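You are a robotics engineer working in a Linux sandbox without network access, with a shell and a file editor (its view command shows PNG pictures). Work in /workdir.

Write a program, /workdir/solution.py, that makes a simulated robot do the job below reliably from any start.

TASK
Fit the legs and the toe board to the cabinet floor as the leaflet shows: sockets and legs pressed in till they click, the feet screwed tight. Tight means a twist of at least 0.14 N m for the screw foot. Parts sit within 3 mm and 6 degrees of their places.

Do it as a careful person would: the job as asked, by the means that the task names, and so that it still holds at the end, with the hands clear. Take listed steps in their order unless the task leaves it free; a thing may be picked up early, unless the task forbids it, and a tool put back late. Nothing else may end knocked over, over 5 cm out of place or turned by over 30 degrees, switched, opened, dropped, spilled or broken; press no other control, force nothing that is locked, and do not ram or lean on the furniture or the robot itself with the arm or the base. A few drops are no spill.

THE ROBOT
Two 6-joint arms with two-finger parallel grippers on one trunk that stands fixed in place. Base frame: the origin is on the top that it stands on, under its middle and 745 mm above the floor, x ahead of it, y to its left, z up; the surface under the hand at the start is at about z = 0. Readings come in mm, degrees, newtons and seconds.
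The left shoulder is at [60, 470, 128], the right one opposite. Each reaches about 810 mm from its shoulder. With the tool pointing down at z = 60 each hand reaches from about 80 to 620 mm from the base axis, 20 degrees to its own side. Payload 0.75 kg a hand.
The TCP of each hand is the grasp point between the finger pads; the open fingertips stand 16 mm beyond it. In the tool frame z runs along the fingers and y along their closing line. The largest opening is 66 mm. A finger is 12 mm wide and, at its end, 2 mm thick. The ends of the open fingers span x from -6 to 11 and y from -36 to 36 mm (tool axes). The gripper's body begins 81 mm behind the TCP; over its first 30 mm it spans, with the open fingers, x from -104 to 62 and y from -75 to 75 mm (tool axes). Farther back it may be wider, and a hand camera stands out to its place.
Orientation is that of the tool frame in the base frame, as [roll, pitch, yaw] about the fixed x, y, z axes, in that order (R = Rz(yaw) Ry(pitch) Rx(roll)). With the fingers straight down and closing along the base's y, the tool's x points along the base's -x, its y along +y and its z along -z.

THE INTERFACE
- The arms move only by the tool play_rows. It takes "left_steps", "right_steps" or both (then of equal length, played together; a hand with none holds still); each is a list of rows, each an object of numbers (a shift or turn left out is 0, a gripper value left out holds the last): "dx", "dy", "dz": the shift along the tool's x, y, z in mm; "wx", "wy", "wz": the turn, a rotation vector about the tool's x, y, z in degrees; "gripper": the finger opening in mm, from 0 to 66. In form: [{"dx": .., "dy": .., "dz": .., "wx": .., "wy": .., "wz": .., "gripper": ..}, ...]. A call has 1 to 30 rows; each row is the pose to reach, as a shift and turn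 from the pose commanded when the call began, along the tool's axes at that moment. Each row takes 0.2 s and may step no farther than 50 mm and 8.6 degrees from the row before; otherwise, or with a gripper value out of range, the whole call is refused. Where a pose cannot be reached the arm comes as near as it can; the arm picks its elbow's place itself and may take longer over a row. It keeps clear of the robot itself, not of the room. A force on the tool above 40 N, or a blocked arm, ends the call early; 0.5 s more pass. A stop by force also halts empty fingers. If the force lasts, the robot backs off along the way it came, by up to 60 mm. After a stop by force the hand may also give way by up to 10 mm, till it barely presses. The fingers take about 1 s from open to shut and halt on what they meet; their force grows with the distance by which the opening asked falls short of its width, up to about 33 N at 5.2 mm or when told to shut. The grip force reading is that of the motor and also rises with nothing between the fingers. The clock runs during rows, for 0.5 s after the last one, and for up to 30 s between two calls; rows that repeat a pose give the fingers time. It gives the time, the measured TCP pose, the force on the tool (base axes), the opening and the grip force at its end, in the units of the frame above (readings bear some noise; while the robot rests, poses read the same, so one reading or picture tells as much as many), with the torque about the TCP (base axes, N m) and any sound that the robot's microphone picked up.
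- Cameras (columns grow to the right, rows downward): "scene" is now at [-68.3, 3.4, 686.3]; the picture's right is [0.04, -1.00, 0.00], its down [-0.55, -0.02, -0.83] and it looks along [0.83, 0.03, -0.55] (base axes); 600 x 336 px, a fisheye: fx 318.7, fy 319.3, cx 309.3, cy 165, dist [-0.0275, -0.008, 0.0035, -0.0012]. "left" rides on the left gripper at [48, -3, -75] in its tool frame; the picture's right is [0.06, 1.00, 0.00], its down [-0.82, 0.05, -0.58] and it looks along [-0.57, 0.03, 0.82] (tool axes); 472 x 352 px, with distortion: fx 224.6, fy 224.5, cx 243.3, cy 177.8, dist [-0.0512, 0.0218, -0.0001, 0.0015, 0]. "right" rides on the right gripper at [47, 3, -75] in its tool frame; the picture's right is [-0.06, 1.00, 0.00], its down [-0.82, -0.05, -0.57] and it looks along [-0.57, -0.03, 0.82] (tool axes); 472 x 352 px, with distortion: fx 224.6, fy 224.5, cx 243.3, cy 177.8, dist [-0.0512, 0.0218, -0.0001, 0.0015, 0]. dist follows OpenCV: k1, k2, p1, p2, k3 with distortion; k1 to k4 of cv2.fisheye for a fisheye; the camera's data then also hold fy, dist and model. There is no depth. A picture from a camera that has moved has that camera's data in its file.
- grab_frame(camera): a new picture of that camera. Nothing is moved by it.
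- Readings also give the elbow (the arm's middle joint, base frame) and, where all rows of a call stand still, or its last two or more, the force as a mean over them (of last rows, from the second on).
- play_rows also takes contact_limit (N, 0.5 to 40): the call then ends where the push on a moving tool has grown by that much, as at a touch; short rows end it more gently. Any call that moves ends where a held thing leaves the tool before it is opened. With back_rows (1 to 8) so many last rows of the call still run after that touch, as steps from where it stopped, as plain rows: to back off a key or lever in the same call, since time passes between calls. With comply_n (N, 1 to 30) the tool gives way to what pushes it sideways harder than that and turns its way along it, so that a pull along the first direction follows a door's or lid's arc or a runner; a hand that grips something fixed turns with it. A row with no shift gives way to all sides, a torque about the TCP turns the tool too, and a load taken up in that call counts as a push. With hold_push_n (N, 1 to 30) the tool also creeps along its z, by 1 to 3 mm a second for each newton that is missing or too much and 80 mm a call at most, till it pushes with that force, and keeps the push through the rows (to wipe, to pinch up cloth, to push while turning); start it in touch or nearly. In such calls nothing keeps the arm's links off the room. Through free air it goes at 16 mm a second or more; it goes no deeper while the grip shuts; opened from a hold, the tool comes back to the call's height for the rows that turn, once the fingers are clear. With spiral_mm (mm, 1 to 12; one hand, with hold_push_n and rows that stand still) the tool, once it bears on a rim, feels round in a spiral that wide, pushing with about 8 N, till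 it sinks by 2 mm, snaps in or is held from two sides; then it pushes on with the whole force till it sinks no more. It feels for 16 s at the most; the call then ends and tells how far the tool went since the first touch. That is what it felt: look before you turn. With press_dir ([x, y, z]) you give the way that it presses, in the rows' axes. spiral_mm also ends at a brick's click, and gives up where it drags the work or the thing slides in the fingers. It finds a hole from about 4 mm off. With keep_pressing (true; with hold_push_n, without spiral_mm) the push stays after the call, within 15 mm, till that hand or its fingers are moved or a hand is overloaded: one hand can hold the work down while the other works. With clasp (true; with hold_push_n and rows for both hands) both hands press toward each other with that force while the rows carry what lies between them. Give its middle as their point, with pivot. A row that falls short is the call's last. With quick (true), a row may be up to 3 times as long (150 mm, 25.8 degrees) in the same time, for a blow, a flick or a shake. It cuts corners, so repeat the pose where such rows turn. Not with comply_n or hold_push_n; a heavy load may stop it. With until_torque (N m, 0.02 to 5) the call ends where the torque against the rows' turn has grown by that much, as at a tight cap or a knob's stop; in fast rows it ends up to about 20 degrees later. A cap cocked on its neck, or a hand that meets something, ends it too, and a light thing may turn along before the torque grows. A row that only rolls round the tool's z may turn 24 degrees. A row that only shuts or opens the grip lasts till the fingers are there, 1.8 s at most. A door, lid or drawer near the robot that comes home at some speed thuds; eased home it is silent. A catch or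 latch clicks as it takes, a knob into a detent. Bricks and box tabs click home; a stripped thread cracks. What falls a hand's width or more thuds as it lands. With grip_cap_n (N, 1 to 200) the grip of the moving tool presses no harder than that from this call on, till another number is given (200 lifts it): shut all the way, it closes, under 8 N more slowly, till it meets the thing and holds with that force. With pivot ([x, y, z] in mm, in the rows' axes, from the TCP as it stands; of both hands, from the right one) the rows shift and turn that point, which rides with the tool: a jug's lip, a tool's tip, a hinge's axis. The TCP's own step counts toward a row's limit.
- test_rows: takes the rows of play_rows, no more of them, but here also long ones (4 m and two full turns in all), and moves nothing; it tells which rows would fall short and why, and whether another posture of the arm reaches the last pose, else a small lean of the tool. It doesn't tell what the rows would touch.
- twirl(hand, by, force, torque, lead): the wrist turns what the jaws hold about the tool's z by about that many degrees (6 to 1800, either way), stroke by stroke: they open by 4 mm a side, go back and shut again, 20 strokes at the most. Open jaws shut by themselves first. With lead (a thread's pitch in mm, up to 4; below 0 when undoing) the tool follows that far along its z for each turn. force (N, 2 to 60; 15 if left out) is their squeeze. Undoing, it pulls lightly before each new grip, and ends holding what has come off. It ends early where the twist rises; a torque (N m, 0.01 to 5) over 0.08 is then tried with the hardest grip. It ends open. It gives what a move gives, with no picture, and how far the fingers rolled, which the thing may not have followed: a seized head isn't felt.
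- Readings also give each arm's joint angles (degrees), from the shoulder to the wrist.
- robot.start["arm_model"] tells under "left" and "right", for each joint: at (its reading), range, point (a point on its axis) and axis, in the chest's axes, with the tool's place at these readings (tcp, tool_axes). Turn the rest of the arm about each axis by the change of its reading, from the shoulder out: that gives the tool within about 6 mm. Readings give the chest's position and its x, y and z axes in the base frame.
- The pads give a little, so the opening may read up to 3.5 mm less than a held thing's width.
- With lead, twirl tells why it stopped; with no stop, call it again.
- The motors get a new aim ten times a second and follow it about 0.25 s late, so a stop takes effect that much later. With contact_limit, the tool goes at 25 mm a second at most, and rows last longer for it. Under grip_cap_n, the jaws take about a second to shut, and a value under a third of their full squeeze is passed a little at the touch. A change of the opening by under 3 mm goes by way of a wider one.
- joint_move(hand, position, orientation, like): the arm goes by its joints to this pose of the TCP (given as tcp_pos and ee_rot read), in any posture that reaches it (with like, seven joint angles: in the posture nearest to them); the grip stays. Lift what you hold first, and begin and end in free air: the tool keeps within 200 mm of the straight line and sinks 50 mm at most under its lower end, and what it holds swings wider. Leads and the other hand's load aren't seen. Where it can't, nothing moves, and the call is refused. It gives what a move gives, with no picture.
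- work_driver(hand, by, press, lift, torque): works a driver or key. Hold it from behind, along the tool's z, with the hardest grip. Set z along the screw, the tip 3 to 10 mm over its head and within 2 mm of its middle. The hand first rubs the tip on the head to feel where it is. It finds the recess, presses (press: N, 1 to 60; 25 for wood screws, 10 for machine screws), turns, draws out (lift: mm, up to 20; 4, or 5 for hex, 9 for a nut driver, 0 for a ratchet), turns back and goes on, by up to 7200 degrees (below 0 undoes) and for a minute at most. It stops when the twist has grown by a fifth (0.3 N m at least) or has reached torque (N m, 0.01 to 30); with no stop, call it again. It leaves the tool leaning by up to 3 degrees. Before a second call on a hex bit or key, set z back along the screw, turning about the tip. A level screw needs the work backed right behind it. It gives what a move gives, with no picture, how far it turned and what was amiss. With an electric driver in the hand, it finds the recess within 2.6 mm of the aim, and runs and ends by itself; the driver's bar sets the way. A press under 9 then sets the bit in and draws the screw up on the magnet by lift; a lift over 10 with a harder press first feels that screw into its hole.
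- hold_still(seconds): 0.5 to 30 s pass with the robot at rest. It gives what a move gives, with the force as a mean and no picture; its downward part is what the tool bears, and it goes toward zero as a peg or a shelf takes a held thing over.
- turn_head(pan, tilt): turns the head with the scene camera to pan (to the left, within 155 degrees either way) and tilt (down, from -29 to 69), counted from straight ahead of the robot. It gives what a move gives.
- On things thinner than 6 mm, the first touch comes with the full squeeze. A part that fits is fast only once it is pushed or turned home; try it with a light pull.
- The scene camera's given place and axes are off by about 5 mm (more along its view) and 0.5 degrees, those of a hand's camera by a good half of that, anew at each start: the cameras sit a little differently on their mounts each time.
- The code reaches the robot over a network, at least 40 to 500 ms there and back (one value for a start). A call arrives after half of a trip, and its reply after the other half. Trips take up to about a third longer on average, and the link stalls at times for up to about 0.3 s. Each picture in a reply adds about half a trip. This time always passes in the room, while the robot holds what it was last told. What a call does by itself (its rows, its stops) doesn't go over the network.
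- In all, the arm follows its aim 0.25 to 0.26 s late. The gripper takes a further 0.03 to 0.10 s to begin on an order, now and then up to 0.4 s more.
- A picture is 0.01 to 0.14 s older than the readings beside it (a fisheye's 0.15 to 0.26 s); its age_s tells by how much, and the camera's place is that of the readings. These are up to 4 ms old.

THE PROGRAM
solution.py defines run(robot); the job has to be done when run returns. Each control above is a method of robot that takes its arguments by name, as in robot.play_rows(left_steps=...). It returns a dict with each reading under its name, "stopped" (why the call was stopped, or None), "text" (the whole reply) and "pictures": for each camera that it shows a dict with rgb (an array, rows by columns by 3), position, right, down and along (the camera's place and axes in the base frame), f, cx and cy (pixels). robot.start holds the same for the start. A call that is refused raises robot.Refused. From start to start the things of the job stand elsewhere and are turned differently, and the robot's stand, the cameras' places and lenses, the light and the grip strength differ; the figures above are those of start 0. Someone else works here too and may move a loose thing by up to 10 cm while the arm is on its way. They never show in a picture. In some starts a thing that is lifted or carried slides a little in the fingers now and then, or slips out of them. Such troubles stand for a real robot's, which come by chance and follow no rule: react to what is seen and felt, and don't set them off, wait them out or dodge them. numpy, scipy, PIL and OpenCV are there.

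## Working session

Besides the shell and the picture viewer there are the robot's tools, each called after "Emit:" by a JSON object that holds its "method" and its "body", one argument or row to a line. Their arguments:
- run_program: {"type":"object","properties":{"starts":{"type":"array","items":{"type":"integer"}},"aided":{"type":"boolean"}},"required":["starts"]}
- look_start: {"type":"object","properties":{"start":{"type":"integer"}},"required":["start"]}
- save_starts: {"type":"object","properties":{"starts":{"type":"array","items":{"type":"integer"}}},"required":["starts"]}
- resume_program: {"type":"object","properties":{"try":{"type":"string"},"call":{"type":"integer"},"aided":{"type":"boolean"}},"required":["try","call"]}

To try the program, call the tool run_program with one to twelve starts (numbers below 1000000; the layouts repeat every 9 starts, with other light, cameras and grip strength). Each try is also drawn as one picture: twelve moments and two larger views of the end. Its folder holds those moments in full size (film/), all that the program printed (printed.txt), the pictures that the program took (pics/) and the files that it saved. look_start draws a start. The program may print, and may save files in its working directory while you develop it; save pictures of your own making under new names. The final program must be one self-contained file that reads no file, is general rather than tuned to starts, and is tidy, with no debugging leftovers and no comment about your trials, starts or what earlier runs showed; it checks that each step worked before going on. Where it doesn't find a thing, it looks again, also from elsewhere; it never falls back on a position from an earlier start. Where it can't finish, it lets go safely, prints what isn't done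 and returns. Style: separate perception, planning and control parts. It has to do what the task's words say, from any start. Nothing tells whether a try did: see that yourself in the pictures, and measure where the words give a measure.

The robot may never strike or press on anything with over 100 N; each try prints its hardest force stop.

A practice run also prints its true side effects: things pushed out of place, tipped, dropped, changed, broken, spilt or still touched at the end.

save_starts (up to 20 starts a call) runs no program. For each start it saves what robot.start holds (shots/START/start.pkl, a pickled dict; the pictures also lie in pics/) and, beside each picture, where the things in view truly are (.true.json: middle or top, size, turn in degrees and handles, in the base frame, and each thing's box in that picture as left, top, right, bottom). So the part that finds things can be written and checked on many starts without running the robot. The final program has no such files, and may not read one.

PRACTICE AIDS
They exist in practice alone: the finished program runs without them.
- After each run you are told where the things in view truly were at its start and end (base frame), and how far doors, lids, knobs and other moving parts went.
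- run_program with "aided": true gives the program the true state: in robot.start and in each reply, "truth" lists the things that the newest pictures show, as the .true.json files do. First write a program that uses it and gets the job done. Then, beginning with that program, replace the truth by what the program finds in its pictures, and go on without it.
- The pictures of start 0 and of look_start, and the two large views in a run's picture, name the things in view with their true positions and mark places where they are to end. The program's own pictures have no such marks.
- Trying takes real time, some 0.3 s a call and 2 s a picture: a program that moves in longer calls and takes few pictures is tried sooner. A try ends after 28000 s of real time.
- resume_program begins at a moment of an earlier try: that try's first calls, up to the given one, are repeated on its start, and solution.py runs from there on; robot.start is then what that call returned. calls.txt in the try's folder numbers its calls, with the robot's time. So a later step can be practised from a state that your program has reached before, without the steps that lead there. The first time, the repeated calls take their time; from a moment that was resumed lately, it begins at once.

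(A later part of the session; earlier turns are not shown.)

```bash
cd /workdir; for s in 756 757 758; do echo == $s; grep -E "screw|spin|wrench> \[|MARGIN|bear>.*(snap|pop)|!!|====" runs/022_start$s/trace.txt | cut -c1-190 | awk '/pop/{c++; if(c>3) next} {print}' | head -48; done
```

```text
== 756
  27    60 fit ==== socket 3
  43    90   bear> 14 miss [ 1.  -1.5  0.8] z 30.8 F [ 3.5  2.5 19.2] w 40.3 ['snap']
  47    95 fit ==== leg 3
  62   131   bear> 3 miss [-0.6 -0.9  0.6] z 34.7 F [-5.5  6.2  3.7] w 31.1 ['snap']
  66   136 tighten ==== foot 3
  66   136  fit ==== foot 3
  85   174  screw foot [605.  -33.9 113.6] lean [-0.3  0.2]
  90   191   spin [  54.   69.    9. 1040.]
 180   420   spin> miss [0.8 0.3 0.7] ['snap']
 184   427   wrench> [54. 19.] grip 0 twist 0.17 miss [0.4 2.  5. ] ['snap']leg -26 foot-leg 105 leg-soc -109 clip nan foot [605.0, -35.0, 102.0]
 187   434   wrench> [54. 19.] grip 0 twist 0.19 miss [1.2 0.5 3.9] ['snap']leg -26 foot-leg 105 leg-soc -109 clip nan foot [605.0, -35.0, 102.0]
 193   446   wrench> [54. 19.] grip 1 twist 0.35 miss [0.6 0.7 0.8] ['snap']leg -28 foot-leg 68 leg-soc -110 clip nan foot [605.0, -35.0, 102.0]
 199   457   wrench> [54. 19.] grip 1 twist 0.34 miss [0.3 1.5 0.5] ['snap']leg -61 foot-leg 60 leg-soc -110 clip nan foot [604.0, -35.0, 102.0]
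 205   469   wrench> [54. 19.] grip 1 twist 0.29 miss [0.9 0.  1.7] ['snap']leg -99 foot-leg 60 leg-soc -110 clip nan foot [604.0, -35.0, 102.0]
 211   481   wrench> [54. 19.] grip 1 twist 0.39 miss [ 0.8 -0.1  1.5] ['snap']leg -140 foot-leg 60 leg-soc -110 clip nan foot [604.0, -35.0, 102.0]
 217   494   wrench> [54. 19.] grip 1 twist 0.37 miss [0.9 0.  1.5] ['snap']leg -177 foot-leg 59 leg-soc -109 clip nan foot [604.0, -35.0, 102.0]
 225   512 MARGIN A 3 2 Fr -14.9 tw 0.35 []
 231   526 MARGIN A 3 -2 Fr -11.6 tw 0.26 ['pop']
 234   531 fit ==== socket 2
 269   599   bear> 20 miss [ 0.9 -0.6 -0.8] z 29.2 F [-5.9  4.5 17.7] w 40.7 ['snap']
 273   604 fit ==== leg 2
 285   626   bear> 3 miss [ 0.5 -0.6 -0.8] z 33.2 F [ 3.  -1.6  9.6] w 30.9 ['snap']
 289   631 tighten ==== foot 2
 289   631  fit ==== foot 2
 305   660  screw foot [605.4 175.3 113.1] lean [0.3 0. ]
 309   669   spin [  48.   31.  -89. 1040.]
 362   854   spin> miss [ 0.1 -1.5 -1.4] []
 366   863   wrench> [ 48. -49.] grip 0 twist 0.07 miss [0.  0.6 0.5] []leg 65 foot-leg 24 leg-soc -81 clip nan foot [604.0, 175.0, 102.0]
 369   869   wrench> [ 48. -49.] grip 0 twist 0.09 miss [-1.5 -1.9  1.4] []leg 65 foot-leg 24 leg-soc -81 clip nan foot [604.0, 175.0, 102.0]
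 375   881   wrench> [ 48. -49.] grip 1 twist 0.08 miss [-0.3  0.7  0.1] ['pop']leg 61 foot-leg -12 leg-soc -85 clip nan foot [604.0, 175.0, 102.0]
 381   893   wrench> [ 48. -49.] grip 1 twist 0.12 miss [-1.   1.2  0.9] ['pop']leg 32 foot-leg -25 leg-soc -113 clip nan foot [605.0, 175.0, 103.0]
 419   964  !! screw Trouble the foot is not felt to be tight
 424   974 tighten ==== foot 2
 424   974  fit ==== foot 2
 424   974  screw foot [604.6 175.4 104. ] lean [-0.1  0.3]
 428   985   spin [  48.   31.  -89. -115.]
 479  1084  !! screw Trouble the foot is not felt to be tight
 484  1094 tighten ==== foot 2
 484  1094  fit ==== foot 2
 484  1094  screw foot [604.8 175.2 103.9] lean [-0.1  0.3]
 488  1104   spin [  48.   31.  -89. -115.]
 539  1204  !! screw Trouble the foot is not felt to be tight
 544  1213 tighten ==== foot 2
 544  1213  fit ==== foot 2
 544  1213  screw foot [604.7 175.6 105.1] lean [-0.   0.3]
 548  1224   spin [ 48.  31. -89. -45.]
 615  1356 MARGIN E 2 2 Fr -7.8 tw 0.12 []
 620  1367 MARGIN E 2 -2 Fr -2.3 tw 0.14 []
== 757
  27    50 fit ==== socket 3
  45    78   bear> 20 miss [ 2.9  1.3 -0.6] z 29.4 F [17.4 13.6 21.4] w 39.9 ['snap']
  49    83 fit ==== leg 3
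  64   117   bear> 3 miss [ 0.1 -0.9  0.3] z 34.3 F [ 4.1 -3.9  6.3] w 30.9 ['snap']
  68   122 tighten ==== foot 3
  68   122  fit ==== foot 3
  83   149  screw foot [604.5 -35.4 113.7] lean [-0.4 -0. ]
  88   164   spin [  54.   73.    8. 1040.]
 168   360   spin> miss [1.3 0.8 1.8] ['snap']
 172   367   wrench> [54. 18.] grip 0 twist 0.20 miss [-1.1  0.9 -1.2] ['snap']leg -39 foot-leg 116 leg-soc -119 clip nan foot [605.0, -34.0, 102.0]
 175   372   wrench> [54. 18.] grip 0 twist 0.14 miss [0.1 0.9 0. ] ['snap']leg -39 foot-leg 116 leg-soc -119 clip nan foot [605.0, -34.0, 102.0]
 181   382   wrench> [54. 18.] grip 1 twist 0.35 miss [-1.7 -0.4 -0.9] ['snap']leg -40 foot-leg 80 leg-soc -119 clip nan foot [605.0, -34.0, 102.0]
 187   392   wrench> [54. 18.] grip 1 twist 0.33 miss [-0.4  1.4 -1.4] ['snap']leg -72 foot-leg 71 leg-soc -119 clip nan foot [605.0, -34.0, 102.0]
 193   402   wrench> [54. 18.] grip 1 twist 0.32 miss [-0.6 -0.  -0.4] ['snap']leg -107 foot-leg 71 leg-soc -119 clip nan foot [605.0, -34.0, 102.0]
 199   413   wrench> [54. 18.] grip 1 twist 0.40 miss [ 0.1  0.6 -1.2] ['snap']leg -146 foot-leg 71 leg-soc -118 clip nan foot [605.0, -35.0, 102.0]
 205   423   wrench> [54. 18.] grip 1 twist 0.32 miss [ 0.3  0.6 -0.2] ['snap']leg 177 foot-leg 71 leg-soc -118 clip nan foot [605.0, -34.0, 102.0]
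 211   435 MARGIN E 3 2 Fr -9.6 tw 0.4 []
 216   445 MARGIN E 3 -2 Fr -7.8 tw 0.39 []
 221   455 MARGIN E 3 3 Fr -15.4 tw 0.39 []
 226   464 MARGIN E 3 -3 Fr -7.2 tw 0.17 ['pop']
 229   469 fit ==== socket 2
 257   518   bear> 20 miss [ 3.3  1.1 -1.2] z 28.8 F [13.  -7.  22.6] w 39.9 ['snap']
 261   523 fit ==== leg 2
 274   544   bear> 3 miss [ 0.3  0.5 -0.9] z 33.1 F [-0.8 -0.1  4.7] w 30.9 ['snap']
 278   549 tighten ==== foot 2
 278   549  fit ==== foot 2
 294   574  screw foot [604.8 175.6 113.7] lean [-0.4  0.1]
 298   582   spin [  42.   27.  -88. 1040.]
 353   743   spin> miss [-0.1 -1.2  1.7] []
 357   752   wrench> [ 42. -48.] grip 0 twist 0.12 miss [0.3 0.4 2.7] []leg 76 foot-leg 18 leg-soc -52 clip nan foot [604.0, 176.0, 103.0]
 360   757   wrench> [ 42. -48.] grip 0 twist 0.15 miss [1.2 0.8 1.3] []leg 76 foot-leg 18 leg-soc -52 clip nan foot [604.0, 176.0, 103.0]
 366   767   wrench> [ 42. -48.] grip 1 twist 0.10 miss [-2.1  1.6  0.4] ['pop']leg 73 foot-leg -19 leg-soc -55 clip nan foot [604.0, 176.0, 102.0]
 372   778   wrench> [ 42. -48.] grip 1 twist 0.12 miss [-0.8  1.7 -0.2] ['pop']leg 51 foot-leg -37 leg-soc -76 clip nan foot [604.0, 175.0, 102.0]
 410   842  !! screw Trouble the foot is not felt to be tight
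 415   851 tighten ==== foot 2
 415   851  fit ==== foot 2
 415   851  screw foot [604.2 175.4 104.2] lean [-0.4  0.4]
 419   860   spin [  42.   27.  -88. -115.]
 470   948  !! screw Trouble the foot is not felt to be tight
 475   957 tighten ==== foot 2
 475   957  fit ==== foot 2
 475   957  screw foot [604.1 175.1 104.2] lean [-0.3  0.3]
 479   967   spin [  42.   27.  -88. -115.]
 536  1070 MARGIN A 2 2 Fr -13.0 tw 0.21 []
 542  1084 MARGIN A 2 -2 Fr -11.8 tw 0.21 []
 548  1097 MARGIN A 2 3 Fr -11.4 tw 0.16 []
 554  1111 MARGIN A 2 -3 Fr -11.2 tw 0.24 []
 560  1125 MARGIN A 2 4 Fr -15.6 tw 0.23 []
== 758
  27    58 fit ==== socket 1
  41    83   bear> 20 miss [ 3.5  1.4 -0.4] z 29.6 F [10.7 10.  23.2] w 39.9 ['snap']
  45    89 fit ==== leg 1
  59   121   bear> 3 miss [ 0.9 -1.1  2.6] z 36.6 F [ 3.2 -2.8 12.1] w 31.0 ['snap']
  63   127 tighten ==== foot 1
  63   127  fit ==== foot 1
  85   170  screw foot [475.2 -34.5 113.6] lean [-0.3 -0.4]
  90   186   spin [  42.  107.  -13. 1040.]
 143   360   spin> miss [0.8 0.7 1.9] ['snap']
 147   369   wrench> [42. 27.] grip 0 twist 0.12 miss [ 0.6 -1.4 -0.3] ['snap']leg 54 foot-leg 14 leg-soc -53 clip nan foot [475.0, -35.0, 102.0]
 150   376   wrench> [42. 27.] grip 0 twist 0.07 miss [-0.2 -0.2 -1.2] ['snap']leg 54 foot-leg 14 leg-soc -53 clip nan foot [475.0, -35.0, 102.0]
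 156   387   wrench> [42. 27.] grip 1 twist 0.29 miss [ 0.7  0.2 -0.6] ['snap']leg 53 foot-leg -25 leg-soc -53 clip nan foot [475.0, -35.0, 102.0]
 162   399   wrench> [42. 27.] grip 1 twist 0.32 miss [0.8 0.2 0.7] ['snap']leg 19 foot-leg -30 leg-soc -53 clip nan foot [475.0, -35.0, 102.0]
 168   411   wrench> [42. 27.] grip 1 twist 0.28 miss [0.6 0.4 0.7] ['snap']leg -20 foot-leg -29 leg-soc -54 clip nan foot [475.0, -35.0, 102.0]
 174   422   wrench> [42. 27.] grip 1 twist 0.32 miss [-0.1  0.1  0.5] ['snap']leg -58 foot-leg -30 leg-soc -53 clip nan foot [475.0, -35.0, 102.0]
 180   434   wrench> [42. 27.] grip 1 twist 0.30 miss [0.8 1.5 1. ] ['snap']leg -97 foot-leg -30 leg-soc -53 clip nan foot [474.0, -35.0, 102.0]
 188   454 MARGIN A 1 2 Fr -16.9 tw 0.45 []
 194   469 MARGIN A 1 -2 Fr -10.5 tw 0.4 []
 200   484 MARGIN A 1 3 Fr -16.7 tw 0.43 []
 206   499 MARGIN A 1 -3 Fr -10.9 tw 0.23 ['pop']
 209   504 fit ==== socket 2
 238   565   bear> 20 miss [ 1.5 -0.8 -0.7] z 29.3 F [-0.5  0.3 19.8] w 40.9 ['snap']
 242   571 fit ==== leg 2
 253   593   bear> 3 miss [ 0.6 -0.4 -0.6] z 33.4 F [ 2.  -1.3  7.6] w 31.5 ['snap']
 257   598 tighten ==== foot 2
 257   598  fit ==== foot 2
 271   625  screw foot [604.3 176.1 113.6] lean [-0.7  0.2]
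 275   634   spin [  42.   26.  -84. 1040.]
 336   816   spin> miss [ 0.8 -1.3  0.6] []
 340   824   wrench> [ 42. -49.] grip 0 twist 0.10 miss [2.2 0.9 1.8] []leg 85 foot-leg -1 leg-soc 1 clip nan foot [603.0, 180.0, 103.0]
 343   831   wrench> [ 42. -49.] grip 0 twist -0.08 miss [ 0.4 -1.2  3.7] []leg 85 foot-leg -1 leg-soc 1 clip nan foot [603.0, 180.0, 103.0]
 349   843   wrench> [ 42. -49.] grip 1 twist 0.15 miss [-0.1  1.4 -1. ] ['pop']leg 81 foot-leg -37 leg-soc -2 clip nan foot [603.0, 177.0, 102.0]
 355   855   wrench> [ 42. -49.] grip 1 twist 0.14 miss [ 0.3 -0.4  0.1] ['pop']leg 50 foot-leg -45 leg-soc -32 clip nan foot [604.0, 176.0, 103.0]
 391   926 MARGIN E 2 2 Fr -0.1 tw 0.09 []
 396   937 MARGIN E 2 -2 Fr -0.3 tw 0.13 []
 401   948 MARGIN E 2 3 Fr -8.5 tw 0.12 []
 406   960 MARGIN E 2 -3 Fr -2.4 tw 0.19 []
 411   971 MARGIN E 2 4 Fr -5.6 tw 0.14 []
 416   982 MARGIN E 2 -4 Fr -3.9 tw 0.16 []
 421   993 MARGIN E 2 5 Fr -3.0 tw 0.16 []
 426  1004 MARGIN E 2 -5 Fr -3.6 tw 0.2 []
 431  1016 MARGIN E 2 6 Fr -2.4 tw 0.1 []
 436  1027 MARGIN E 2 -6 Fr 0.8 tw 0.14 []
 441  1038 MARGIN E 2 7 Fr -4.3 tw 0.13 []
 446  1050 MARGIN E 2 -7 Fr -1.6 tw 0.22 []
 451  1061 MARGIN E 2 8 Fr -7.9 tw 0.23 []
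 456  1072 MARGIN E 2 -8 Fr -0.5 tw 0.24 []
 461  1083 MARGIN E 2 9 Fr -13.2 tw 0.18 []
```

```bash
cd /workdir; for s in 759 760 761 762 763 764 765 766 767; do echo == $s; grep -E "spin |wrench> \[|MARGIN|!!" runs/022_start$s/trace.txt | sed -E 's/ +/ /g; s/clip nan//; s/\[.snap.\]//; s/leg-soc -?[0-9]+//' | cut -d' ' -f4- | awk '/spin/{c=0; g=0} /pop/{c++; if(c>1) next} /grip 1/{g++; if(g>3) next} /MARGIN/{ if(!($0 ~ /pop/)) next} {print}' | cut -c1-130| head -24; done
```

```text
== 759
spin [ 42. 112. -18. 1040.]
wrench> [42. 27.] grip 0 twist 0.03 miss [-0.5 1.4 3.8] leg 55 foot-leg 17   foot [475.0, -35.0, 102.0]
wrench> [42. 27.] grip 0 twist 0.15 miss [0.5 0.9 2.4] leg 55 foot-leg 17   foot [475.0, -35.0, 102.0]
wrench> [42. 27.] grip 1 twist 0.33 miss [-0.2 0.9 1.1] leg 54 foot-leg -23   foot [474.0, -35.0, 102.0]
wrench> [42. 27.] grip 1 twist 0.29 miss [0.5 1.1 0.9] leg 23 foot-leg -30   foot [474.0, -34.0, 102.0]
wrench> [42. 27.] grip 1 twist 0.34 miss [-1.7 0.4 0.2] leg -17 foot-leg -30   foot [474.0, -35.0, 102.0]
MARGIN E 1 -3 Fr -3.9 tw 0.11 ['pop']
spin [ 48. 32. -88. 1040.]
wrench> [ 48. -48.] grip 0 twist 0.10 miss [-0.5 0.1 -0.3] []leg 94 foot-leg -4   foot [605.0, 175.0, 102.0]
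wrench> [ 48. -48.] grip 0 twist 0.14 miss [ 0.1 -0.6 1.7] []leg 94 foot-leg -4   foot [605.0, 175.0, 102.0]
wrench> [ 48. -48.] grip 1 twist 0.26 miss [-0.1 0.1 -0.9] []leg 93 foot-leg -41   foot [605.0, 175.0, 102.0]
wrench> [ 48. -48.] grip 1 twist 0.37 miss [ 0.2 -1.6 0.3] []leg 61 foot-leg -50   foot [605.0, 175.0, 102.0]
wrench> [ 48. -48.] grip 1 twist 0.29 miss [0.3 0. 0.8] []leg 23 foot-leg -50   foot [604.0, 175.0, 102.0]
MARGIN A 2 2 Fr -17.0 tw 0.26 ['pop']
== 760
spin [ 54. 69. 4. 1040.]
wrench> [54. 19.] grip 0 twist 0.11 miss [-0.9 1.8 2. ] leg -30 foot-leg 89   foot [605.0, -34.0, 102.0]
wrench> [54. 19.] grip 0 twist -0.04 miss [-1.6 2.2 0.1] leg -30 foot-leg 89   foot [605.0, -34.0, 102.0]
wrench> [54. 19.] grip 1 twist 0.32 miss [-0.4 1.5 0.7] leg -31 foot-leg 49   foot [604.0, -35.0, 102.0]
wrench> [54. 19.] grip 1 twist 0.31 miss [-0.5 0. -0.4] leg -56 foot-leg 35   foot [604.0, -35.0, 102.0]
wrench> [54. 19.] grip 1 twist 0.34 miss [ 0.3 -0.2 -0.3] leg -93 foot-leg 34   foot [605.0, -35.0, 102.0]
MARGIN A 3 -2 Fr -13.8 tw 0.23 ['pop']
spin [ 42. 112. -18. 1040.]
wrench> [42. 27.] grip 0 twist 0.09 miss [ 0.8 -0.9 -1.1] leg 52 foot-leg 14   foot [475.0, -34.0, 103.0]
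wrench> [42. 27.] grip 0 twist 0.06 miss [ 0.1 1.3 -0.2] leg 52 foot-leg 14   foot [475.0, -34.0, 103.0]
wrench> [42. 27.] grip 1 twist 0.18 miss [-0.8 0.4 0.5] leg 52 foot-leg -26   foot [474.0, -35.0, 102.0]
wrench> [42. 27.] grip 1 twist 0.27 miss [0.3 0.3 0.1] leg 30 foot-leg -44   foot [474.0, -35.0, 102.0]
wrench> [42. 27.] grip 1 twist 0.29 miss [1. 0.3 0.5] leg -8 foot-leg -44   foot [474.0, -35.0, 102.0]
MARGIN E 1 -3 Fr 0.1 tw 0.1 ['pop']
== 761
spin [ 54. 69. 9. 1040.]
wrench> [54. 19.] grip 0 twist 0.15 miss [ 1. -1.4 2. ] leg 119 foot-leg -54   foot [605.0, -36.0, 103.0]
wrench> [54. 19.] grip 0 twist 0.17 miss [2. 0.4 5.4] leg 119 foot-leg -54   foot [605.0, -36.0, 103.0]
wrench> [54. 19.] grip 1 twist 0.21 miss [ 0.2 -1. 2. ] leg 119 foot-leg -95   foot [604.0, -36.0, 102.0]
wrench> [54. 19.] grip 1 twist 0.47 miss [0.2 0.2 0.8] leg 103 foot-leg -113   foot [604.0, -36.0, 102.0]
wrench> [54. 19.] grip 1 twist 0.27 miss [ 1.5 -0.8 2.1] leg 62 foot-leg -113   foot [604.0, -36.0, 102.0]
MARGIN E 3 -3 Fr -8.5 tw 0.23 ['pop']
spin [ 42. 107. -18. 1040.]
wrench> [42. 27.] grip 0 twist 0.15 miss [0.8 0.7 0.9] leg 22 foot-leg 44   foot [475.0, -35.0, 102.0]
wrench> [42. 27.] grip 0 twist 0.12 miss [ 0.8 0.9 -1.1] leg 22 foot-leg 44   foot [475.0, -35.0, 102.0]
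wrench> [42. 27.] grip 1 twist 0.28 miss [ 0.6 1.2 -0.1] leg 20 foot-leg 7   foot [474.0, -35.0, 102.0]
wrench> [42. 27.] grip 1 twist 0.25 miss [ 0.5 0.9 -0.1] leg -12 foot-leg 0   foot [474.0, -35.0, 102.0]
wrench> [42. 27.] grip 1 twist 0.28 miss [1.4 0.7 1.1] leg -50 foot-leg 0   foot [474.0, -35.0, 102.0]
MARGIN A 1 -6 Fr -7.8 tw 0.34 ['pop']
== 762
spin [ 48. 1. -89. 1040.]
wrench> [ 48. -49.] grip 0 twist 0.11 miss [ 0.8 -1.2 0.4] []leg 64 foot-leg 16   foot [604.0, 176.0, 103.0]
wrench> [ 48. -49.] grip 0 twist 0.08 miss [ 1. 1. -1.2] []leg 64 foot-leg 16   foot [604.0, 176.0, 103.0]
wrench> [ 48. -49.] grip 1 twist 0.22 miss [ 0.2 -0.2 -0.1] []leg 64 foot-leg -24   foot [604.0, 176.0, 102.0]
wrench> [ 48. -49.] grip 1 twist 0.32 miss [-0.3 0.4 -1.1] []leg 46 foot-leg -45   foot [604.0, 176.0, 102.0]
wrench> [ 48. -49.] grip 1 twist 0.27 miss [ 0.7 -0.9 -0.3] []leg 7 foot-leg -45   foot [605.0, 176.0, 102.0]
MARGIN A 2 -5 Fr -7.7 tw 0.39 ['pop']
spin [ 18. 39. -156. 1040.]
wrench> [ 18. -56.] grip 0 twist 0.03 miss [-1.2 -0.3 -0.6] []leg 75 foot-leg 16   foot [474.0, 176.0, 103.0]
wrench> [ 18. -56.] grip 0 twist -0.00 miss [-0.7 0.4 -1.1] []leg 75 foot-leg 16   foot [474.0, 176.0, 103.0]
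wrench> [ 18. -56.] grip 1 twist 0.12 miss [-0.3 0.9 -0.7] []leg 75 foot-leg -23   foot [474.0, 176.0, 102.0]
wrench> [ 18. -56.] grip 1 twist 0.28 miss [-0.3 -0.4 0.1] []leg 58 foot-leg -45   foot [474.0, 176.0, 102.0]
wrench> [ 18. -56.] grip 1 twist 0.25 miss [ 0.2 0.6 -0.5] []leg 19 foot-leg -45   foot [474.0, 176.0, 102.0]
MARGIN E 0 -8 Fr -2.8 tw 0.16 ['pop']
== 763
spin [ 48. 32. -88. 1040.]
wrench> [ 48. -48.] grip 0 twist 0.10 miss [1. 1.7 1.9] []leg 84 foot-leg 7   foot [605.0, 175.0, 102.0]
wrench> [ 48. -48.] grip 0 twist 0.13 miss [-1. -0.9 2.7] []leg 84 foot-leg 7   foot [605.0, 175.0, 102.0]
wrench> [ 48. -48.] grip 1 twist 0.18 miss [-0.3 1.9 0.3] []leg 84 foot-leg -32   foot [605.0, 175.0, 102.0]
wrench> [ 48. -48.] grip 1 twist 0.32 miss [-0.3 -0.1 0.4] []leg 66 foot-leg -54   foot [604.0, 175.0, 102.0]
wrench> [ 48. -48.] grip 1 twist 0.25 miss [-1. 0.8 0.4] []leg 31 foot-leg -55   foot [604.0, 175.0, 102.0]
MARGIN E 2 -4 Fr -8.7 tw 0.11 ['pop']
spin [ 0. 130. -195. 1040.]
wrench> [ 0. -55.] grip 0 twist -0.03 miss [-1.5 1.4 -2.3] []leg 89 foot-leg -27   foot [473.0, 175.0, 103.0]
wrench> [ 0. -55.] grip 0 twist 0.01 miss [-0.9 0.8 -1.8] []leg 89 foot-leg -27   foot [473.0, 175.0, 103.0]
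wrench> [ 0. -55.] grip 1 twist 0.20 miss [ 0.1 1.1 -2.1] []leg 89 foot-leg -66   foot [474.0, 176.0, 102.0]
wrench> [ 0. -55.] grip 1 twist 0.28 miss [-1.1 1.4 -0.2] []leg 71 foot-leg -86   foot [474.0, 175.0, 102.0]
wrench> [ 0. -55.] grip 1 twist 0.26 miss [-0.7 1.1 -0.7] []leg 33 foot-leg -87   foot [474.0, 175.0, 102.0]
MARGIN A 0 -6 Fr 7.4 tw 0.1 ['pop']
== 764
spin [ 54. 69. 9. 1040.]
wrench> [54. 19.] grip 0 twist 0.17 miss [0. 0.4 3.5] leg -28 foot-leg 4   foot [604.0, -36.0, 103.0]
wrench> [54. 19.] grip 0 twist -0.15 miss [1.3 0.1 2.7] leg -28 foot-leg 4   foot [604.0, -36.0, 103.0]
wrench> [54. 19.] grip 1 twist 0.28 miss [ 0.1 -0.1 -0.1] leg -28 foot-leg -35   foot [604.0, -35.0, 102.0]
wrench> [54. 19.] grip 1 twist 0.37 miss [ 1. -0.1 2.7] leg -45 foot-leg -58   foot [604.0, -36.0, 102.0]
wrench> [54. 19.] grip 1 twist 0.39 miss [ 0.3 -0.1 0.4] leg -83 foot-leg -57   foot [604.0, -36.0, 102.0]
MARGIN A 3 -2 Fr -10.4 tw 0.27 ['pop']
spin [ 42. 27. -83. 1040.]
wrench> [ 42. -48.] grip 0 twist 0.12 miss [2.7 1.7 2.3] []leg 75 foot-leg 17   foot [605.0, 176.0, 102.0]
wrench> [ 42. -48.] grip 0 twist 0.11 miss [1.7 1. 3.5] []leg 75 foot-leg 17   foot [605.0, 176.0, 102.0]
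wrench> [ 42. -48.] grip 1 twist 0.24 miss [ 0.9 0.2 -0.6] []leg 74 foot-leg -21   foot [605.0, 175.0, 102.0]
wrench> [ 42. -48.] grip 1 twist 0.34 miss [ 0.2 0.1 -0.5] []leg 44 foot-leg -30   foot [604.0, 175.0, 102.0]
wrench> [ 42. -48.] grip 1 twist 0.30 miss [0.9 0.5 0.1] []leg 7 foot-leg -31   foot [604.0, 175.0, 102.0]
MARGIN E 2 -4 Fr -3.3 tw 0.15 ['pop']
== 765
spin [ 54. 69. 9. 1040.]
wrench> [54. 19.] grip 0 twist 0.07 miss [-0.4 0.5 5.1] leg -27 foot-leg 100   foot [604.0, -35.0, 102.0]
wrench> [54. 19.] grip 0 twist 0.14 miss [0.3 0.9 4.5] leg -27 foot-leg 100   foot [604.0, -35.0, 102.0]
wrench> [54. 19.] grip 1 twist 0.34 miss [0.4 0.1 3.3] leg -29 foot-leg 63   foot [604.0, -36.0, 102.0]
wrench> [54. 19.] grip 1 twist 0.39 miss [ 0.1 -1. 1.6] leg -66 foot-leg 60   foot [604.0, -36.0, 102.0]
wrench> [54. 19.] grip 1 twist 0.34 miss [ 1.2 -0.7 2. ] leg -106 foot-leg 60   foot [604.0, -36.0, 102.0]
MARGIN E 3 -3 Fr -9.4 tw 0.2 ['pop']
spin [ 42. 27. -83. 1040.]
wrench> [ 42. -48.] grip 0 twist 0.03 miss [0.6 1.4 0.6] []leg 85 foot-leg 6   foot [604.0, 176.0, 102.0]
wrench> [ 42. -48.] grip 0 twist 0.13 miss [1.7 1.4 0.6] []leg 85 foot-leg 6   foot [604.0, 176.0, 102.0]
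wrench> [ 42. -48.] grip 1 twist 0.19 miss [ 0. -0.6 -0.2] []leg 85 foot-leg -34   foot [604.0, 176.0, 102.0]
wrench> [ 42. -48.] grip 1 twist 0.27 miss [-0.1 0.9 0.5] []leg 66 foot-leg -55   foot [604.0, 176.0, 102.0]
wrench> [ 42. -48.] grip 1 twist 0.31 miss [-0.3 0.1 -0.3] []leg 30 foot-leg -55   foot [604.0, 176.0, 102.0]
MARGIN A 2 5 Fr -17.1 tw 0.2 ['pop']
== 766
spin [ 42. 112. -18. 1040.]
wrench> [42. 27.] grip 0 twist 0.06 miss [0.2 0.1 2.2] leg 53 foot-leg 17   foot [475.0, -35.0, 103.0]
wrench> [42. 27.] grip 0 twist 0.11 miss [ 0. -0.6 0.3] leg 53 foot-leg 17   foot [475.0, -35.0, 103.0]
wrench> [42. 27.] grip 1 twist 0.22 miss [-1.5 -1.2 -0.1] leg 53 foot-leg -25   foot [474.0, -35.0, 102.0]
wrench> [42. 27.] grip 1 twist 0.29 miss [-0.1 -0.7 -0.5] leg 34 foot-leg -44   foot [474.0, -35.0, 102.0]
wrench> [42. 27.] grip 1 twist 0.29 miss [-1.3 -0.6 0.1] leg -6 foot-leg -44   foot [474.0, -35.0, 102.0]
MARGIN A 1 7 Fr -18.2 tw 0.29 ['pop']
spin [ 0. 125. -200. 1040.]
wrench> [ 0. -55.] grip 0 twist -0.02 miss [-1.5 1. -0.3] []leg 80 foot-leg 1   foot [474.0, 175.0, 102.0]
wrench> [ 0. -55.] grip 0 twist 0.05 miss [-1.4 0.8 -1.4] []leg 80 foot-leg 1   foot [474.0, 175.0, 102.0]
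wrench> [ 0. -55.] grip 1 twist 0.14 miss [-0.4 0.2 -0.3] []leg 79 foot-leg -36   foot [474.0, 175.0, 102.0]
wrench> [ 0. -55.] grip 1 twist 0.25 miss [-0.7 1. -0.2] []leg 60 foot-leg -55   foot [474.0, 175.0, 102.0]
wrench> [ 0. -55.] grip 1 twist 0.27 miss [-0.3 0.5 -0.2] []leg 24 foot-leg -55   foot [474.0, 176.0, 102.0]
MARGIN E 0 -7 Fr 8.4 tw 0.13 ['pop']
== 767
spin [ 42. 106. -14. 1040.]
wrench> [42. 26.] grip 0 twist -0.01 miss [ 1. -0.8 -2.5] leg 55 foot-leg 14   foot [474.0, -35.0, 102.0]
wrench> [42. 26.] grip 0 twist -0.07 miss [ 0.5 -0.8 -3.7] leg 55 foot-leg 14   foot [474.0, -35.0, 102.0]
wrench> [42. 26.] grip 1 twist 0.31 miss [ 0.4 0.5 -0.4] leg 54 foot-leg -25   foot [474.0, -35.0, 102.0]
wrench> [42. 26.] grip 1 twist 0.33 miss [-0.4 0.1 -6. ] leg 30 foot-leg -29   foot [474.0, -35.0, 102.0]
wrench> [42. 26.] grip 1 twist 0.16 miss [ 0.4 0.6 -5.9] leg 0 foot-leg -29   foot [474.0, -35.0, 102.0]
MARGIN E 1 -7 Fr -6.6 tw 0.13 ['pop']
spin [ 0. 124. -201. 1040.]
wrench> [ 0. -56.] grip 0 twist 0.03 miss [-0.2 0.9 1.7] []leg 99 foot-leg -28   foot [474.0, 175.0, 103.0]
wrench> [ 0. -56.] grip 0 twist 0.03 miss [0.8 1.3 2.5] []leg 99 foot-leg -28   foot [474.0, 175.0, 103.0]
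wrench> [ 0. -56.] grip 1 twist 0.14 miss [-0.4 0. 0. ] []leg 99 foot-leg -67   foot [474.0, 175.0, 102.0]
wrench> [ 0. -56.] grip 1 twist 0.24 miss [-0.1 0.8 -0.4] []leg 81 foot-leg -85   foot [474.0, 175.0, 102.0]
wrench> [ 0. -56.] grip 1 twist 0.24 miss [-0.6 0.2 0.3] []leg 43 foot-leg -85   foot [474.0, 175.0, 102.0]
MARGIN A 0 -7 Fr 3.2 tw 0.15 ['pop']
```

```bash
cd /workdir; sed -n '/^def stiff_swing/,/^def /p' src/g_plan.py src/f_kin.py; sed -n '/def strokes/,/    def /p' src/g_plan.py; cat src/f_kin.py | head -120; sed -n '/^def leaning/,/^def /p' src/*.py
```

```text
def stiff_swing(chain, centre, tilt, start, end):
    """Postures that swing the tool round an upright axis through the centre, tilting it so that the elbow keeps still."""
    fold, tilts = chain.solve(leaning(centre, start, tilt))[2], tilt + np.radians(np.linspace(-8, 8, 17))
    path = []
    for azimuth in np.linspace(start, end, 10):
        q = chain.solve(np.array([leaning(centre, azimuth, other) for other in tilts]))
        q = q[np.isfinite(q).all(1)]
        path.append([np.interp(fold, q[:, 2], angles) for angles in q.T])


def spaced(chain, corners, stride):
    def strokes(self, part, T):
        """The best way to turn a round part at T about its axis: the hand, its tilt and its range of azimuths."""
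        azimuths, tilts = np.radians(np.arange(-180, 181, 5)), np.radians(np.arange(0, 67, 6))
        handling, ways = HANDLING[part.kind], []
        for hand, chain in self.chains.items():
            point = apply(T, handling.pinch * UP)
            toward = math.atan2(*(point - chain.shoulder)[1::-1])
            tools = np.array([[leaning(point, toward + azimuth, tilt) for azimuth in azimuths] for tilt in tilts])
            cost = effort(chain, tools, handling.opening, self.scene.things(part), 10)
            cost[~(chain.solve(tools)[..., 2] > chain.bend + math.radians(35))] = np.inf
            for tilt, costs in zip(tilts, cost):
                for fine, run in itertools.groupby(zip(azimuths, costs), key=lambda step: step[1] < 2.6):
                    run = np.array(list(run))
                    if fine and len(run) > 4:
                        worth = (run[-1, 0] - run[0, 0]) / (1 + 0.3 * run[:, 1].mean())
                        ways.append((worth, hand, tilt, toward + run[-1, 0], toward + run[0, 0]))
        if not ways:
            raise Trouble(f"no hand can turn the {part.kind}")
        return max(ways)[1:]


def stiff_swing(chain, centre, tilt, start, end):
    """Postures that swing the tool round an upright axis through the centre, tilting it so that the elbow keeps still."""
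    fold, tilts = chain.solve(leaning(centre, start, tilt))[2], tilt + np.radians(np.linspace(-8, 8, 17))
    path = []
    for azimuth in np.linspace(start, end, 10):
        q = chain.solve(np.array([leaning(centre, azimuth, other) for other in tilts]))
        q = q[np.isfinite(q).all(1)]
        path.append([np.interp(fold, q[:, 2], angles) for angles in q.T])


def spaced(chain, corners, stride):
    """Postures along straight joint moves between the corners, the tool about a stride from one to the next."""
    path = []
    for a, b in zip(corners, corners[1:]):
        step = gap(chain.tool(b), chain.tool(a))
        length = max(np.linalg.norm(step[:3]), 260 * np.linalg.norm(step[3:]), 150 * np.abs(b - a).max())
        path += list(np.linspace(a, b, 1 + math.ceil(length / stride - 0.01))[1:])
    return np.array(path or corners[-1:])
# ======================================================================================
# Planning: an arm's kinematics, as read and as the hand camera shows them to be
# ======================================================================================

JOINTS = [0, 1, 3, 4, 5, 6]
LEVER = np.array([1, 1, 1, 200, 200, 200.0])  # weighs turns against shifts


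def dot(a, b):
    return (a * b).sum(-1)


def mix(a, b, angle):
    return a * np.cos(angle)[..., None] + b * np.sin(angle)[..., None]


class Chain:
    """Waist, shoulder, elbow and a ball wrist. Joint angles and poses may come in arrays.

    errors holds the joints' offsets, a twist of the tool and a twist of the shoulder; cov is their covariance.
    """

    FIRST_DOUBT = np.r_[np.radians([1.5, 0.7, 0.7, 3.5, 3.5, 3.5]), spread(3.5, 1.0), spread(8, 0.6)]
    DRIFT = np.r_[np.zeros(6), spread(0.2, 0.12), spread(0.5, 0.0)]

    def __init__(self, start, hand):
        model = start["arm_model"][hand]
        shoulder, elbow, wrist = np.array(model["point"])[[1, 3, 5]]
        self.shoulder = shoulder + start["chest position"]
        self.upper, self.fore, self.reach = np.linalg.norm([elbow - shoulder, wrist - elbow, model["tcp"] - wrist], axis=1)
        self.bend = math.radians(model["at"][3]) - math.acos(unit(elbow - shoulder) @ unit(wrist - elbow))
        self.errors, self.cov = np.zeros(18), np.diag(self.FIRST_DOUBT ** 2)

    def links(self, q):
        """The tool's pose as the robot reads it, and each joint's point and axis."""
        waist, lift, fold, twist, pitch, roll = np.moveaxis(q, -1, 0)
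        out, side = mix(AHEAD, LEFT, -waist), mix(LEFT, AHEAD, waist)
        fore, under = mix(UP, out, lift + fold), mix(out, -UP, lift + fold)
        elbow = self.shoulder + self.upper * mix(UP, out, lift + self.bend)
        wrist = elbow + self.fore * fore
        hinge = mix(side, under, twist)
        z = mix(fore, mix(under, -side, twist), pitch)
        y = mix(hinge, np.cross(hinge, z), roll)
        T = np.zeros(z.shape[:-1] + (4, 4))
        T[..., :3, :], T[..., 3, 3] = np.stack([np.cross(y, z), y, z, wrist + self.reach * z], -1), 1
        points = np.broadcast_arrays(self.shoulder, self.shoulder, elbow, wrist, wrist, wrist)
        return T, np.stack(points, -2), np.stack(np.broadcast_arrays(-UP, side, side, -fore, hinge, -z), -2)

    def jacobian(self, q):
        T, points, axes = self.links(q)
        return T, np.vstack([np.cross(axes, T[:3, 3] - points).T, axes.T])

    def ends(self):
        base = nudged(pose(self.shoulder), self.errors[12:]) @ pose(-self.shoulder)
        return base, nudged(np.eye(4), self.errors[6:12])

    def tool(self, q):
        """Where the tool truly is at the joint readings q."""
        base, tip = self.ends()
        return base @ self.links(q + self.errors[:6])[0] @ tip

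    def solve(self, T):
        """The joint readings, elbow up, at which the tool truly is at T; NaN where it is out of reach."""
        base, tip = self.ends()
        T = inverse(base) @ T @ inverse(tip)
        y, z = T[..., :3, 1], T[..., :3, 2]
        wrist = T[..., :3, 3] - self.reach * z - self.shoulder
        span, waist = np.linalg.norm(wrist, axis=-1), -np.arctan2(wrist[..., 1], wrist[..., 0])
        with np.errstate(invalid="ignore"):
            fold = self.bend + np.arccos((span ** 2 - self.upper ** 2 - self.fore ** 2) / (2 * self.upper * self.fore))
            rise = np.arccos((span ** 2 + self.upper ** 2 - self.fore ** 2) / (2 * self.upper * span))
        lift = np.arccos(wrist[..., 2] / span) - rise - self.bend
        out, side = mix(AHEAD, LEFT, -waist), mix(LEFT, AHEAD, waist)
        fore, under = mix(UP, out, lift + fold), mix(out, -UP, lift + fold)
        twist, pitch = np.arctan2(-dot(z, side), dot(z, under)), np.arccos(np.clip(dot(z, fore), -1, 1))
        hinge = mix(side, under, twist)
        roll = np.arctan2(dot(y, np.cross(hinge, z)), dot(y, hinge))
        return np.stack([waist, lift, fold, twist, pitch, roll], -1) - self.errors[:6]

    def skeleton(self, q):
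        """True places of the shoulder, the upper arm's knee, the elbow and the wrist."""
        q = q + self.errors[:6]
        points = self.links(q)[1][..., :4, :].copy()
        points[..., 1, :] += self.upper * math.cos(self.bend) * mix(UP, mix(AHEAD, LEFT, -q[..., 0]), q[..., 1])
        return apply(self.ends()[0], points)

    def slopes(self, q):
        T, J = self.jacobian(q + self.errors[:6])
        base = np.eye(6)
        base[:3, 3:] = np.cross(np.eye(3), T[:3, 3] - self.shoulder).T
        return np.hstack([J, np.kron(np.eye(2), T[:3, :3]), base])

    def tool_cov(self, q):
        H = self.slopes(q)
        return H @ self.cov @ H.T

    def drift(self, distance):
        self.cov += np.diag(self.DRIFT ** 2) * np.clip(distance / 150, 0.1, 1.0)

    def learn(self, q, T, cov):
        """Takes in a fitted tool pose with its covariance; the fit began from tool(q) and tool_cov(q)."""
        before = self.tool_cov(q)
        gain = self.cov @ self.slopes(q).T @ np.linalg.inv(before)
        for _ in range(3):
            self.errors += gain @ gap(T, self.tool(q))
        self.cov -= gain @ (before - cov) @ gain.T

    def weight_torques(self, q):
        """About what gravity asks of each joint, in N m."""
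        T, points, axes = self.links(q)
        elbow, wrist = points[2], points[4]
        middles = np.array([(self.shoulder + elbow) / 2, (2 * elbow + wrist) / 3, (elbow + 5 * wrist) / 6, T[:3, 3] - 115 * T[:3, 2]])
        masses = np.array([0.58, 0.36, 0.29, 0.65]) * (np.array([2, 3, 4, 6]) > np.arange(6)[:, None])
        arms = (masses[..., None] * (middles - points[:, None])).sum(1)
        return dot(np.cross(arms, -9.81e-3 * UP), axes)


def leaning(point, azimuth, tilt):
    """The tool's pose with its pads at a point, the fingers tilted from straight down toward an azimuth."""
    return pose(point, rot_z(azimuth) @ rot([0, -tilt, 0]) @ DOWNWARD) @ pose(-PAD)


def twins(kind):
```

```bash
cd /workdir; for s in 756 757 758 759 762 763 764 765; do echo == $s; awk '/tighten ==== foot 2/{on=1} on' runs/022_start$s/trace.txt | awk '/screw foot/{on=1} on' | grep -v "^.*look" | awk '/spin>/{print p2; print p1; on=1} on{print; n++} n>9{exit} {p2=p1; p1=$0}' | sed -E 's/ +/ /g; s/clip nan//' | cut -c1-150;  awk '/tighten ==== foot 2/{on=1} on' runs/022_start$s/trace.txt | awk '/screw foot/{on=1} on' | grep look | head -1 | cut -c1-220; done
```

```text
== 756
 352 823 settle> [-0.7 0.7 1.9]
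 358 843 settle> [0.2 0.6 0.9]
 362 854 spin> miss [ 0.1 -1.5 -1.4] []
 365 863 wrench> miss [0. 0.6 0.5] F [-3.4 0.6 1.1] M [ 0.03 -0.19 0.06] tw 0.07
 366 863 wrench> [ 48. -49.] grip 0 twist 0.07 miss [0. 0.6 0.5] []leg 65 foot-leg 24 leg-soc -81  foot [604.0, 175.0, 102.0]
 368 869 wrench> miss [-1.5 -1.8 1.4] F [-4.8 1.3 1.9] M [ 0.05 -0.09 0.08] tw 0.09
 369 869 wrench> [ 48. -49.] grip 0 twist 0.09 miss [-1.5 -1.9 1.4] []leg 65 foot-leg 24 leg-soc -81  foot [604.0, 175.0, 102.0]
 370 872 settle> [0.5 0.6 0.1]
 372 878 wrench> miss [-0.5 0.2 -0.7] F [-5.1 2.9 21.1] M [ 0.02 -0.2 0.07] tw 0.08
 375 881 wrench> [ 48. -49.] grip 1 twist 0.08 miss [-0.3 0.7 0.1] ['pop']leg 61 foot-leg -12 leg-soc -85  foot [604.0, 175.0, 102.0]
 376 884 settle> [0.2 1.1 0.1]
 378 890 wrench> miss [-1.9 1.2 -0.7] F [-7.4 2.8 22.1] M [ 0.05 -0.11 0.1 ] tw 0.12
 307   664   look> l [-0.2  0.  -0.1  0.  -0.1  0. ] sup 0.79/301 foot [605.4 175.4 112.9] lean [0.1 0.2] 0.77/96 est-true [ 0.4  0.4 -0.5] true [605.0, 175.0, 111.0] y50.0 t0
== 757
 342 713 settle> [ 0.9 0.5 -0.4]
 348 731 settle> [-0.8 0.8 0.6]
 353 743 spin> miss [-0.1 -1.2 1.7] []
 356 752 wrench> miss [0.3 0.5 2.7] F [-2.3 0.2 1.6] M [ 0.01 -0.26 0.11] tw 0.12
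 357 752 wrench> [ 42. -48.] grip 0 twist 0.12 miss [0.3 0.4 2.7] []leg 76 foot-leg 18 leg-soc -52  foot [604.0, 176.0, 103.0]
 359 757 wrench> miss [1.2 0.8 1.3] F [-7. 2.4 0.5] M [-0.03 -0.23 0.14] tw 0.15
 360 757 wrench> [ 42. -48.] grip 0 twist 0.15 miss [1.2 0.8 1.3] []leg 76 foot-leg 18 leg-soc -52  foot [604.0, 176.0, 103.0]
 361 760 settle> [0.9 0.3 1.1]
 363 765 wrench> miss [-1.5 1.9 -1. ] F [-9.2 4.1 21.2] M [ 0.02 -0.13 0.08] tw 0.10
 366 767 wrench> [ 42. -48.] grip 1 twist 0.10 miss [-2.1 1.6 0.4] ['pop']leg 73 foot-leg -19 leg-soc -55  foot [604.0, 176.0, 102.0]
 367 770 settle> [0.2 0.5 1.1]
 369 775 wrench> miss [-1.1 1.3 -1.3] F [-5.8 2.3 22.1] M [ 0.02 -0.09 0.11] tw 0.12
 296   578   look> l [-0.7  0.3 -0.4  0.  -0.1  0.1] sup 0.79/327 foot [604.2 176.  113.7] lean [-0.7  0.4] 0.77/102 est-true [ 0.2 -0.1  0.3] true [604.0, 176.0, 111.0] y50.0 t0
== 758
 326 790 settle> [-0.1 0.7 1.7]
 332 806 settle> [0.9 0.8 0.3]
 336 816 spin> miss [ 0.8 -1.3 0.6] []
 339 824 wrench> miss [2.2 0.9 1.8] F [-4.5 1.7 1.4] M [ 0.04 -0.21 0.09] tw 0.10
 340 824 wrench> [ 42. -49.] grip 0 twist 0.10 miss [2.2 0.9 1.8] []leg 85 foot-leg -1 leg-soc 1  foot [603.0, 180.0, 103.0]
 342 831 wrench> miss [ 0.5 -1.1 3.7] F [-1.5 0.5 2.4] M [ 0.09 0.02 -0.08] tw -0.08
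 343 831 wrench> [ 42. -49.] grip 0 twist -0.08 miss [ 0.4 -1.2 3.7] []leg 85 foot-leg -1 leg-soc 1  foot [603.0, 180.0, 103.0]
 344 834 settle> [1. 0.1 0.9]
 346 840 wrench> miss [-0.9 -0.1 -1.4] F [-0.9 -1.1 22. ] M [ 0.13 -0.22 0.14] tw 0.15
 349 843 wrench> [ 42. -49.] grip 1 twist 0.15 miss [-0.1 1.4 -1. ] ['pop']leg 81 foot-leg -37 leg-soc -2  foot [603.0, 177.0, 102.0]
 350 846 settle> [-0.1 -0.5 1. ]
 352 852 wrench> miss [-0.4 -0.7 -0.5] F [ 2.5 -1.9 22.6] M [ 0.12 -0.21 0.14] tw 0.14
 273   629   look> l [-0.8  0.1 -0.4  0.  -0.1  0.1] sup 0.80/350 foot [604.7 176.3 113.4] lean [-0.8  0.2] 0.84/102 est-true [ 1.7  0.3 -1. ] true [603.0, 176.0, 112.0] y50.0 t1
== 759
 311 672 settle> [-0.8 0.8 -0.4]
 317 690 settle> [ 0.3 -0.8 -0.3]
 321 699 spin> miss [ 0.5 -0.4 1.1] []
 324 708 wrench> miss [-0.5 0.2 -0.3] F [-2.8 1. 1.4] M [ 0.05 -0.23 0.09] tw 0.10
 325 708 wrench> [ 48. -48.] grip 0 twist 0.10 miss [-0.5 0.1 -0.3] []leg 94 foot-leg -4 leg-soc -8  foot [605.0, 175.0, 102.0]
 327 713 wrench> miss [ 0.1 -0.6 1.7] F [-3.3 1.3 1. ] M [ 0.07 -0.24 0.13] tw 0.14
 328 713 wrench> [ 48. -48.] grip 0 twist 0.14 miss [ 0.1 -0.6 1.7] []leg 94 foot-leg -4 leg-soc -8  foot [605.0, 175.0, 102.0]
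 329 715 settle> [ 0.3 -0.1 -0.3]
 331 720 wrench> miss [-0.1 0.8 -1.6] F [-0.3 -0.1 23.2] M [ 0.06 -0.19 0.26] tw 0.26
 334 723 wrench> [ 48. -48.] grip 1 twist 0.26 miss [-0.1 0.1 -0.9] []leg 93 foot-leg -41 leg-soc -8  foot [605.0, 175.0, 102.0]
 335 725 settle> [ 1.2 0.2 -0.2]
 337 730 wrench> miss [ 0.5 -0.2 -1.2] F [-5. 1.1 22.7] M [-0.02 -0.41 0.36] tw 0.37
 266   524   look> l [ 0.1 -0.2 -0.1 -0.  -0.1 -0.1] sup 0.82/333 foot [604.6 175.7 113.6] lean [0.2 0.2] 0.83/103 est-true [ 0.6 -0.3  0.2] true [604.0, 176.0, 111.0] y50.0 t0
== 762
 148 324 settle> [ 0.2 -0.1 0.2]
 153 337 settle> [ 0.6 -1.3 0.4]
 157 346 spin> miss [-0.1 -1.7 1.3] []
 160 354 wrench> miss [ 0.8 -1.1 0.4] F [-5.4 1.5 1.3] M [ 0.05 -0.21 0.09] tw 0.11
 161 354 wrench> [ 48. -49.] grip 0 twist 0.11 miss [ 0.8 -1.2 0.4] []leg 64 foot-leg 16 leg-soc -71  foot [604.0, 176.0, 103.0]
 163 360 wrench> miss [ 1. 1. -1.2] F [-9.3 2.4 0.7] M [ 0.1 -0.21 0.05] tw 0.08
 164 360 wrench> [ 48. -49.] grip 0 twist 0.08 miss [ 1. 1. -1.2] []leg 64 foot-leg 16 leg-soc -71  foot [604.0, 176.0, 103.0]
 165 362 settle> [ 0.2 -1.2 0.7]
 167 367 wrench> miss [ 0.6 -0. -0.2] F [-4.3 1.9 21.6] M [ 0.13 -0.17 0.21] tw 0.22
 170 370 wrench> [ 48. -49.] grip 1 twist 0.22 miss [ 0.2 -0.2 -0.1] []leg 64 foot-leg -24 leg-soc -71  foot [604.0, 176.0, 102.0]
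 171 372 settle> [ 0.1 -0.1 -0.5]
 173 377 wrench> miss [ 0.4 0.5 -0.3] F [-1.5 1.1 22.3] M [ 0.2 -0.31 0.32] tw 0.32
  95   163   look> l [-0.2 -0.2 -0.3  0.  -0.1  0.1] sup 0.81/310 foot [604.8 176.6 114.1] lean [ 0.2 -0.7] 0.77/94 est-true [-0.2  0.6  0.7] true [605.0, 176.0, 111.0] y40.0 t0
== 763
 140 315 settle> [-0. 0.4 1.4]
 146 333 settle> [-0.3 0.1 1.7]
 150 343 spin> miss [-0.7 0.4 0.4] []
 153 352 wrench> miss [1. 1.7 1.9] F [-3.5 -0.2 1.1] M [ 0.06 -0.25 0.09] tw 0.10
 154 352 wrench> [ 48. -48.] grip 0 twist 0.10 miss [1. 1.7 1.9] []leg 84 foot-leg 7 leg-soc -48  foot [605.0, 175.0, 102.0]
 156 358 wrench> miss [-1. -0.8 2.7] F [-2.9 1.2 1.1] M [-0.05 -0.19 0.12] tw 0.13
 157 358 wrench> [ 48. -48.] grip 0 twist 0.13 miss [-1. -0.9 2.7] []leg 84 foot-leg 7 leg-soc -48  foot [605.0, 175.0, 102.0]
 158 360 settle> [ 0. -0.5 1.9]
 160 365 wrench> miss [-0.3 1.1 0.5] F [-3.9 1.7 20.2] M [ 0.08 -0.31 0.17] tw 0.18
 163 368 wrench> [ 48. -48.] grip 1 twist 0.18 miss [-0.3 1.9 0.3] []leg 84 foot-leg -32 leg-soc -47  foot [605.0, 175.0, 102.0]
 164 370 settle> [0.4 0.5 0.8]
 166 375 wrench> miss [-0.6 0.6 0.2] F [-2.7 0.7 20.7] M [-0.13 -0.35 0.31] tw 0.32
  95   165   look> l [-0.2 -0.2  0.  -0.  -0.1  0. ] sup 0.83/295 foot [605.1 175.1 113.1] lean [0.1 0.4] 0.84/100 est-true [ 0.1  0.  -0.3] true [605.0, 175.0, 111.0] y50.0 t0
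== 764
 358 772 settle> [-0.6 -0.1 0.8]
 364 788 settle> [ 0.6 -1.3 0. ]
 368 796 spin> miss [ 0.4 -0.3 0.4] []
 371 805 wrench> miss [2.7 1.7 2.3] F [-4.3 0.5 1.7] M [ 0.04 -0.19 0.11] tw 0.12
 372 805 wrench> [ 42. -48.] grip 0 twist 0.12 miss [2.7 1.7 2.3] []leg 75 foot-leg 17 leg-soc -71  foot [605.0, 176.0, 102.0]
 374 811 wrench> miss [1.7 1.1 3.5] F [-1.9 0.1 1.4] M [ 0.06 -0.23 0.1 ] tw 0.11
 375 811 wrench> [ 42. -48.] grip 0 twist 0.11 miss [1.7 1. 3.5] []leg 75 foot-leg 17 leg-soc -71  foot [605.0, 176.0, 102.0]
 376 814 settle> [ 0.1 -0.5 0.1]
 378 819 wrench> miss [ 0.8 0.5 -1.9] F [-6.9 1.4 21.3] M [ 0.12 -0.28 0.22] tw 0.24
 381 821 wrench> [ 42. -48.] grip 1 twist 0.24 miss [ 0.9 0.2 -0.6] []leg 74 foot-leg -21 leg-soc -71  foot [605.0, 175.0, 102.0]
 382 824 settle> [-0.4 -1.1 -0.4]
 384 829 wrench> miss [ 0.5 0.9 -1.1] F [-8.5 1.4 21.4] M [ 0.1 -0.33 0.32] tw 0.34
 307   625   look> l [ 0.2 -0.1  0.   0.  -0.  -0. ] sup 0.81/329 foot [604.3 176.  113.6] lean [-0.2  0.2] 0.76/100 est-true [0.3 0.  0.2] true [604.0, 176.0, 111.0] y49.0 t0
== 765
 363 725 settle> [1. 0.2 0.9]
 369 740 settle> [1.5 0.6 0.4]
 373 748 spin> miss [-0.6 -1.4 0.7] []
 376 756 wrench> miss [0.6 1.4 0.6] F [-3.8 0.8 1.6] M [ 0.03 -0.26 0.02] tw 0.03
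 377 756 wrench> [ 42. -48.] grip 0 twist 0.03 miss [0.6 1.4 0.6] []leg 85 foot-leg 6 leg-soc -42  foot [604.0, 176.0, 102.0]
 379 761 wrench> miss [1.7 1.5 0.6] F [-4.3 1.6 0.9] M [ 0.02 -0.21 0.12] tw 0.13
 380 761 wrench> [ 42. -48.] grip 0 twist 0.13 miss [1.7 1.4 0.6] []leg 85 foot-leg 6 leg-soc -42  foot [604.0, 176.0, 102.0]
 381 764 settle> [ 0.1 -0.1 -0. ]
 383 769 wrench> miss [ 0. -0.5 -0.7] F [-2.8 0.5 21.3] M [ 0.07 -0.26 0.18] tw 0.19
 386 772 wrench> [ 42. -48.] grip 1 twist 0.19 miss [ 0. -0.6 -0.2] []leg 85 foot-leg -34 leg-soc -42  foot [604.0, 176.0, 102.0]
 387 774 settle> [-0. 0. 0.1]
 389 779 wrench> miss [-0.6 0.2 -0.6] F [-4.7 0.8 20.1] M [-0.07 -0.28 0.26] tw 0.27
 312   581   look> l [ 0.3 -0.2 -0.1  0.  -0.   0. ] sup 0.81/315 foot [605.4 175.4 113.6] lean [ 0.2 -0.5] 0.76/100 est-true [0.4 0.4 0.2] true [605.0, 175.0, 111.0] y50.0 t0
```

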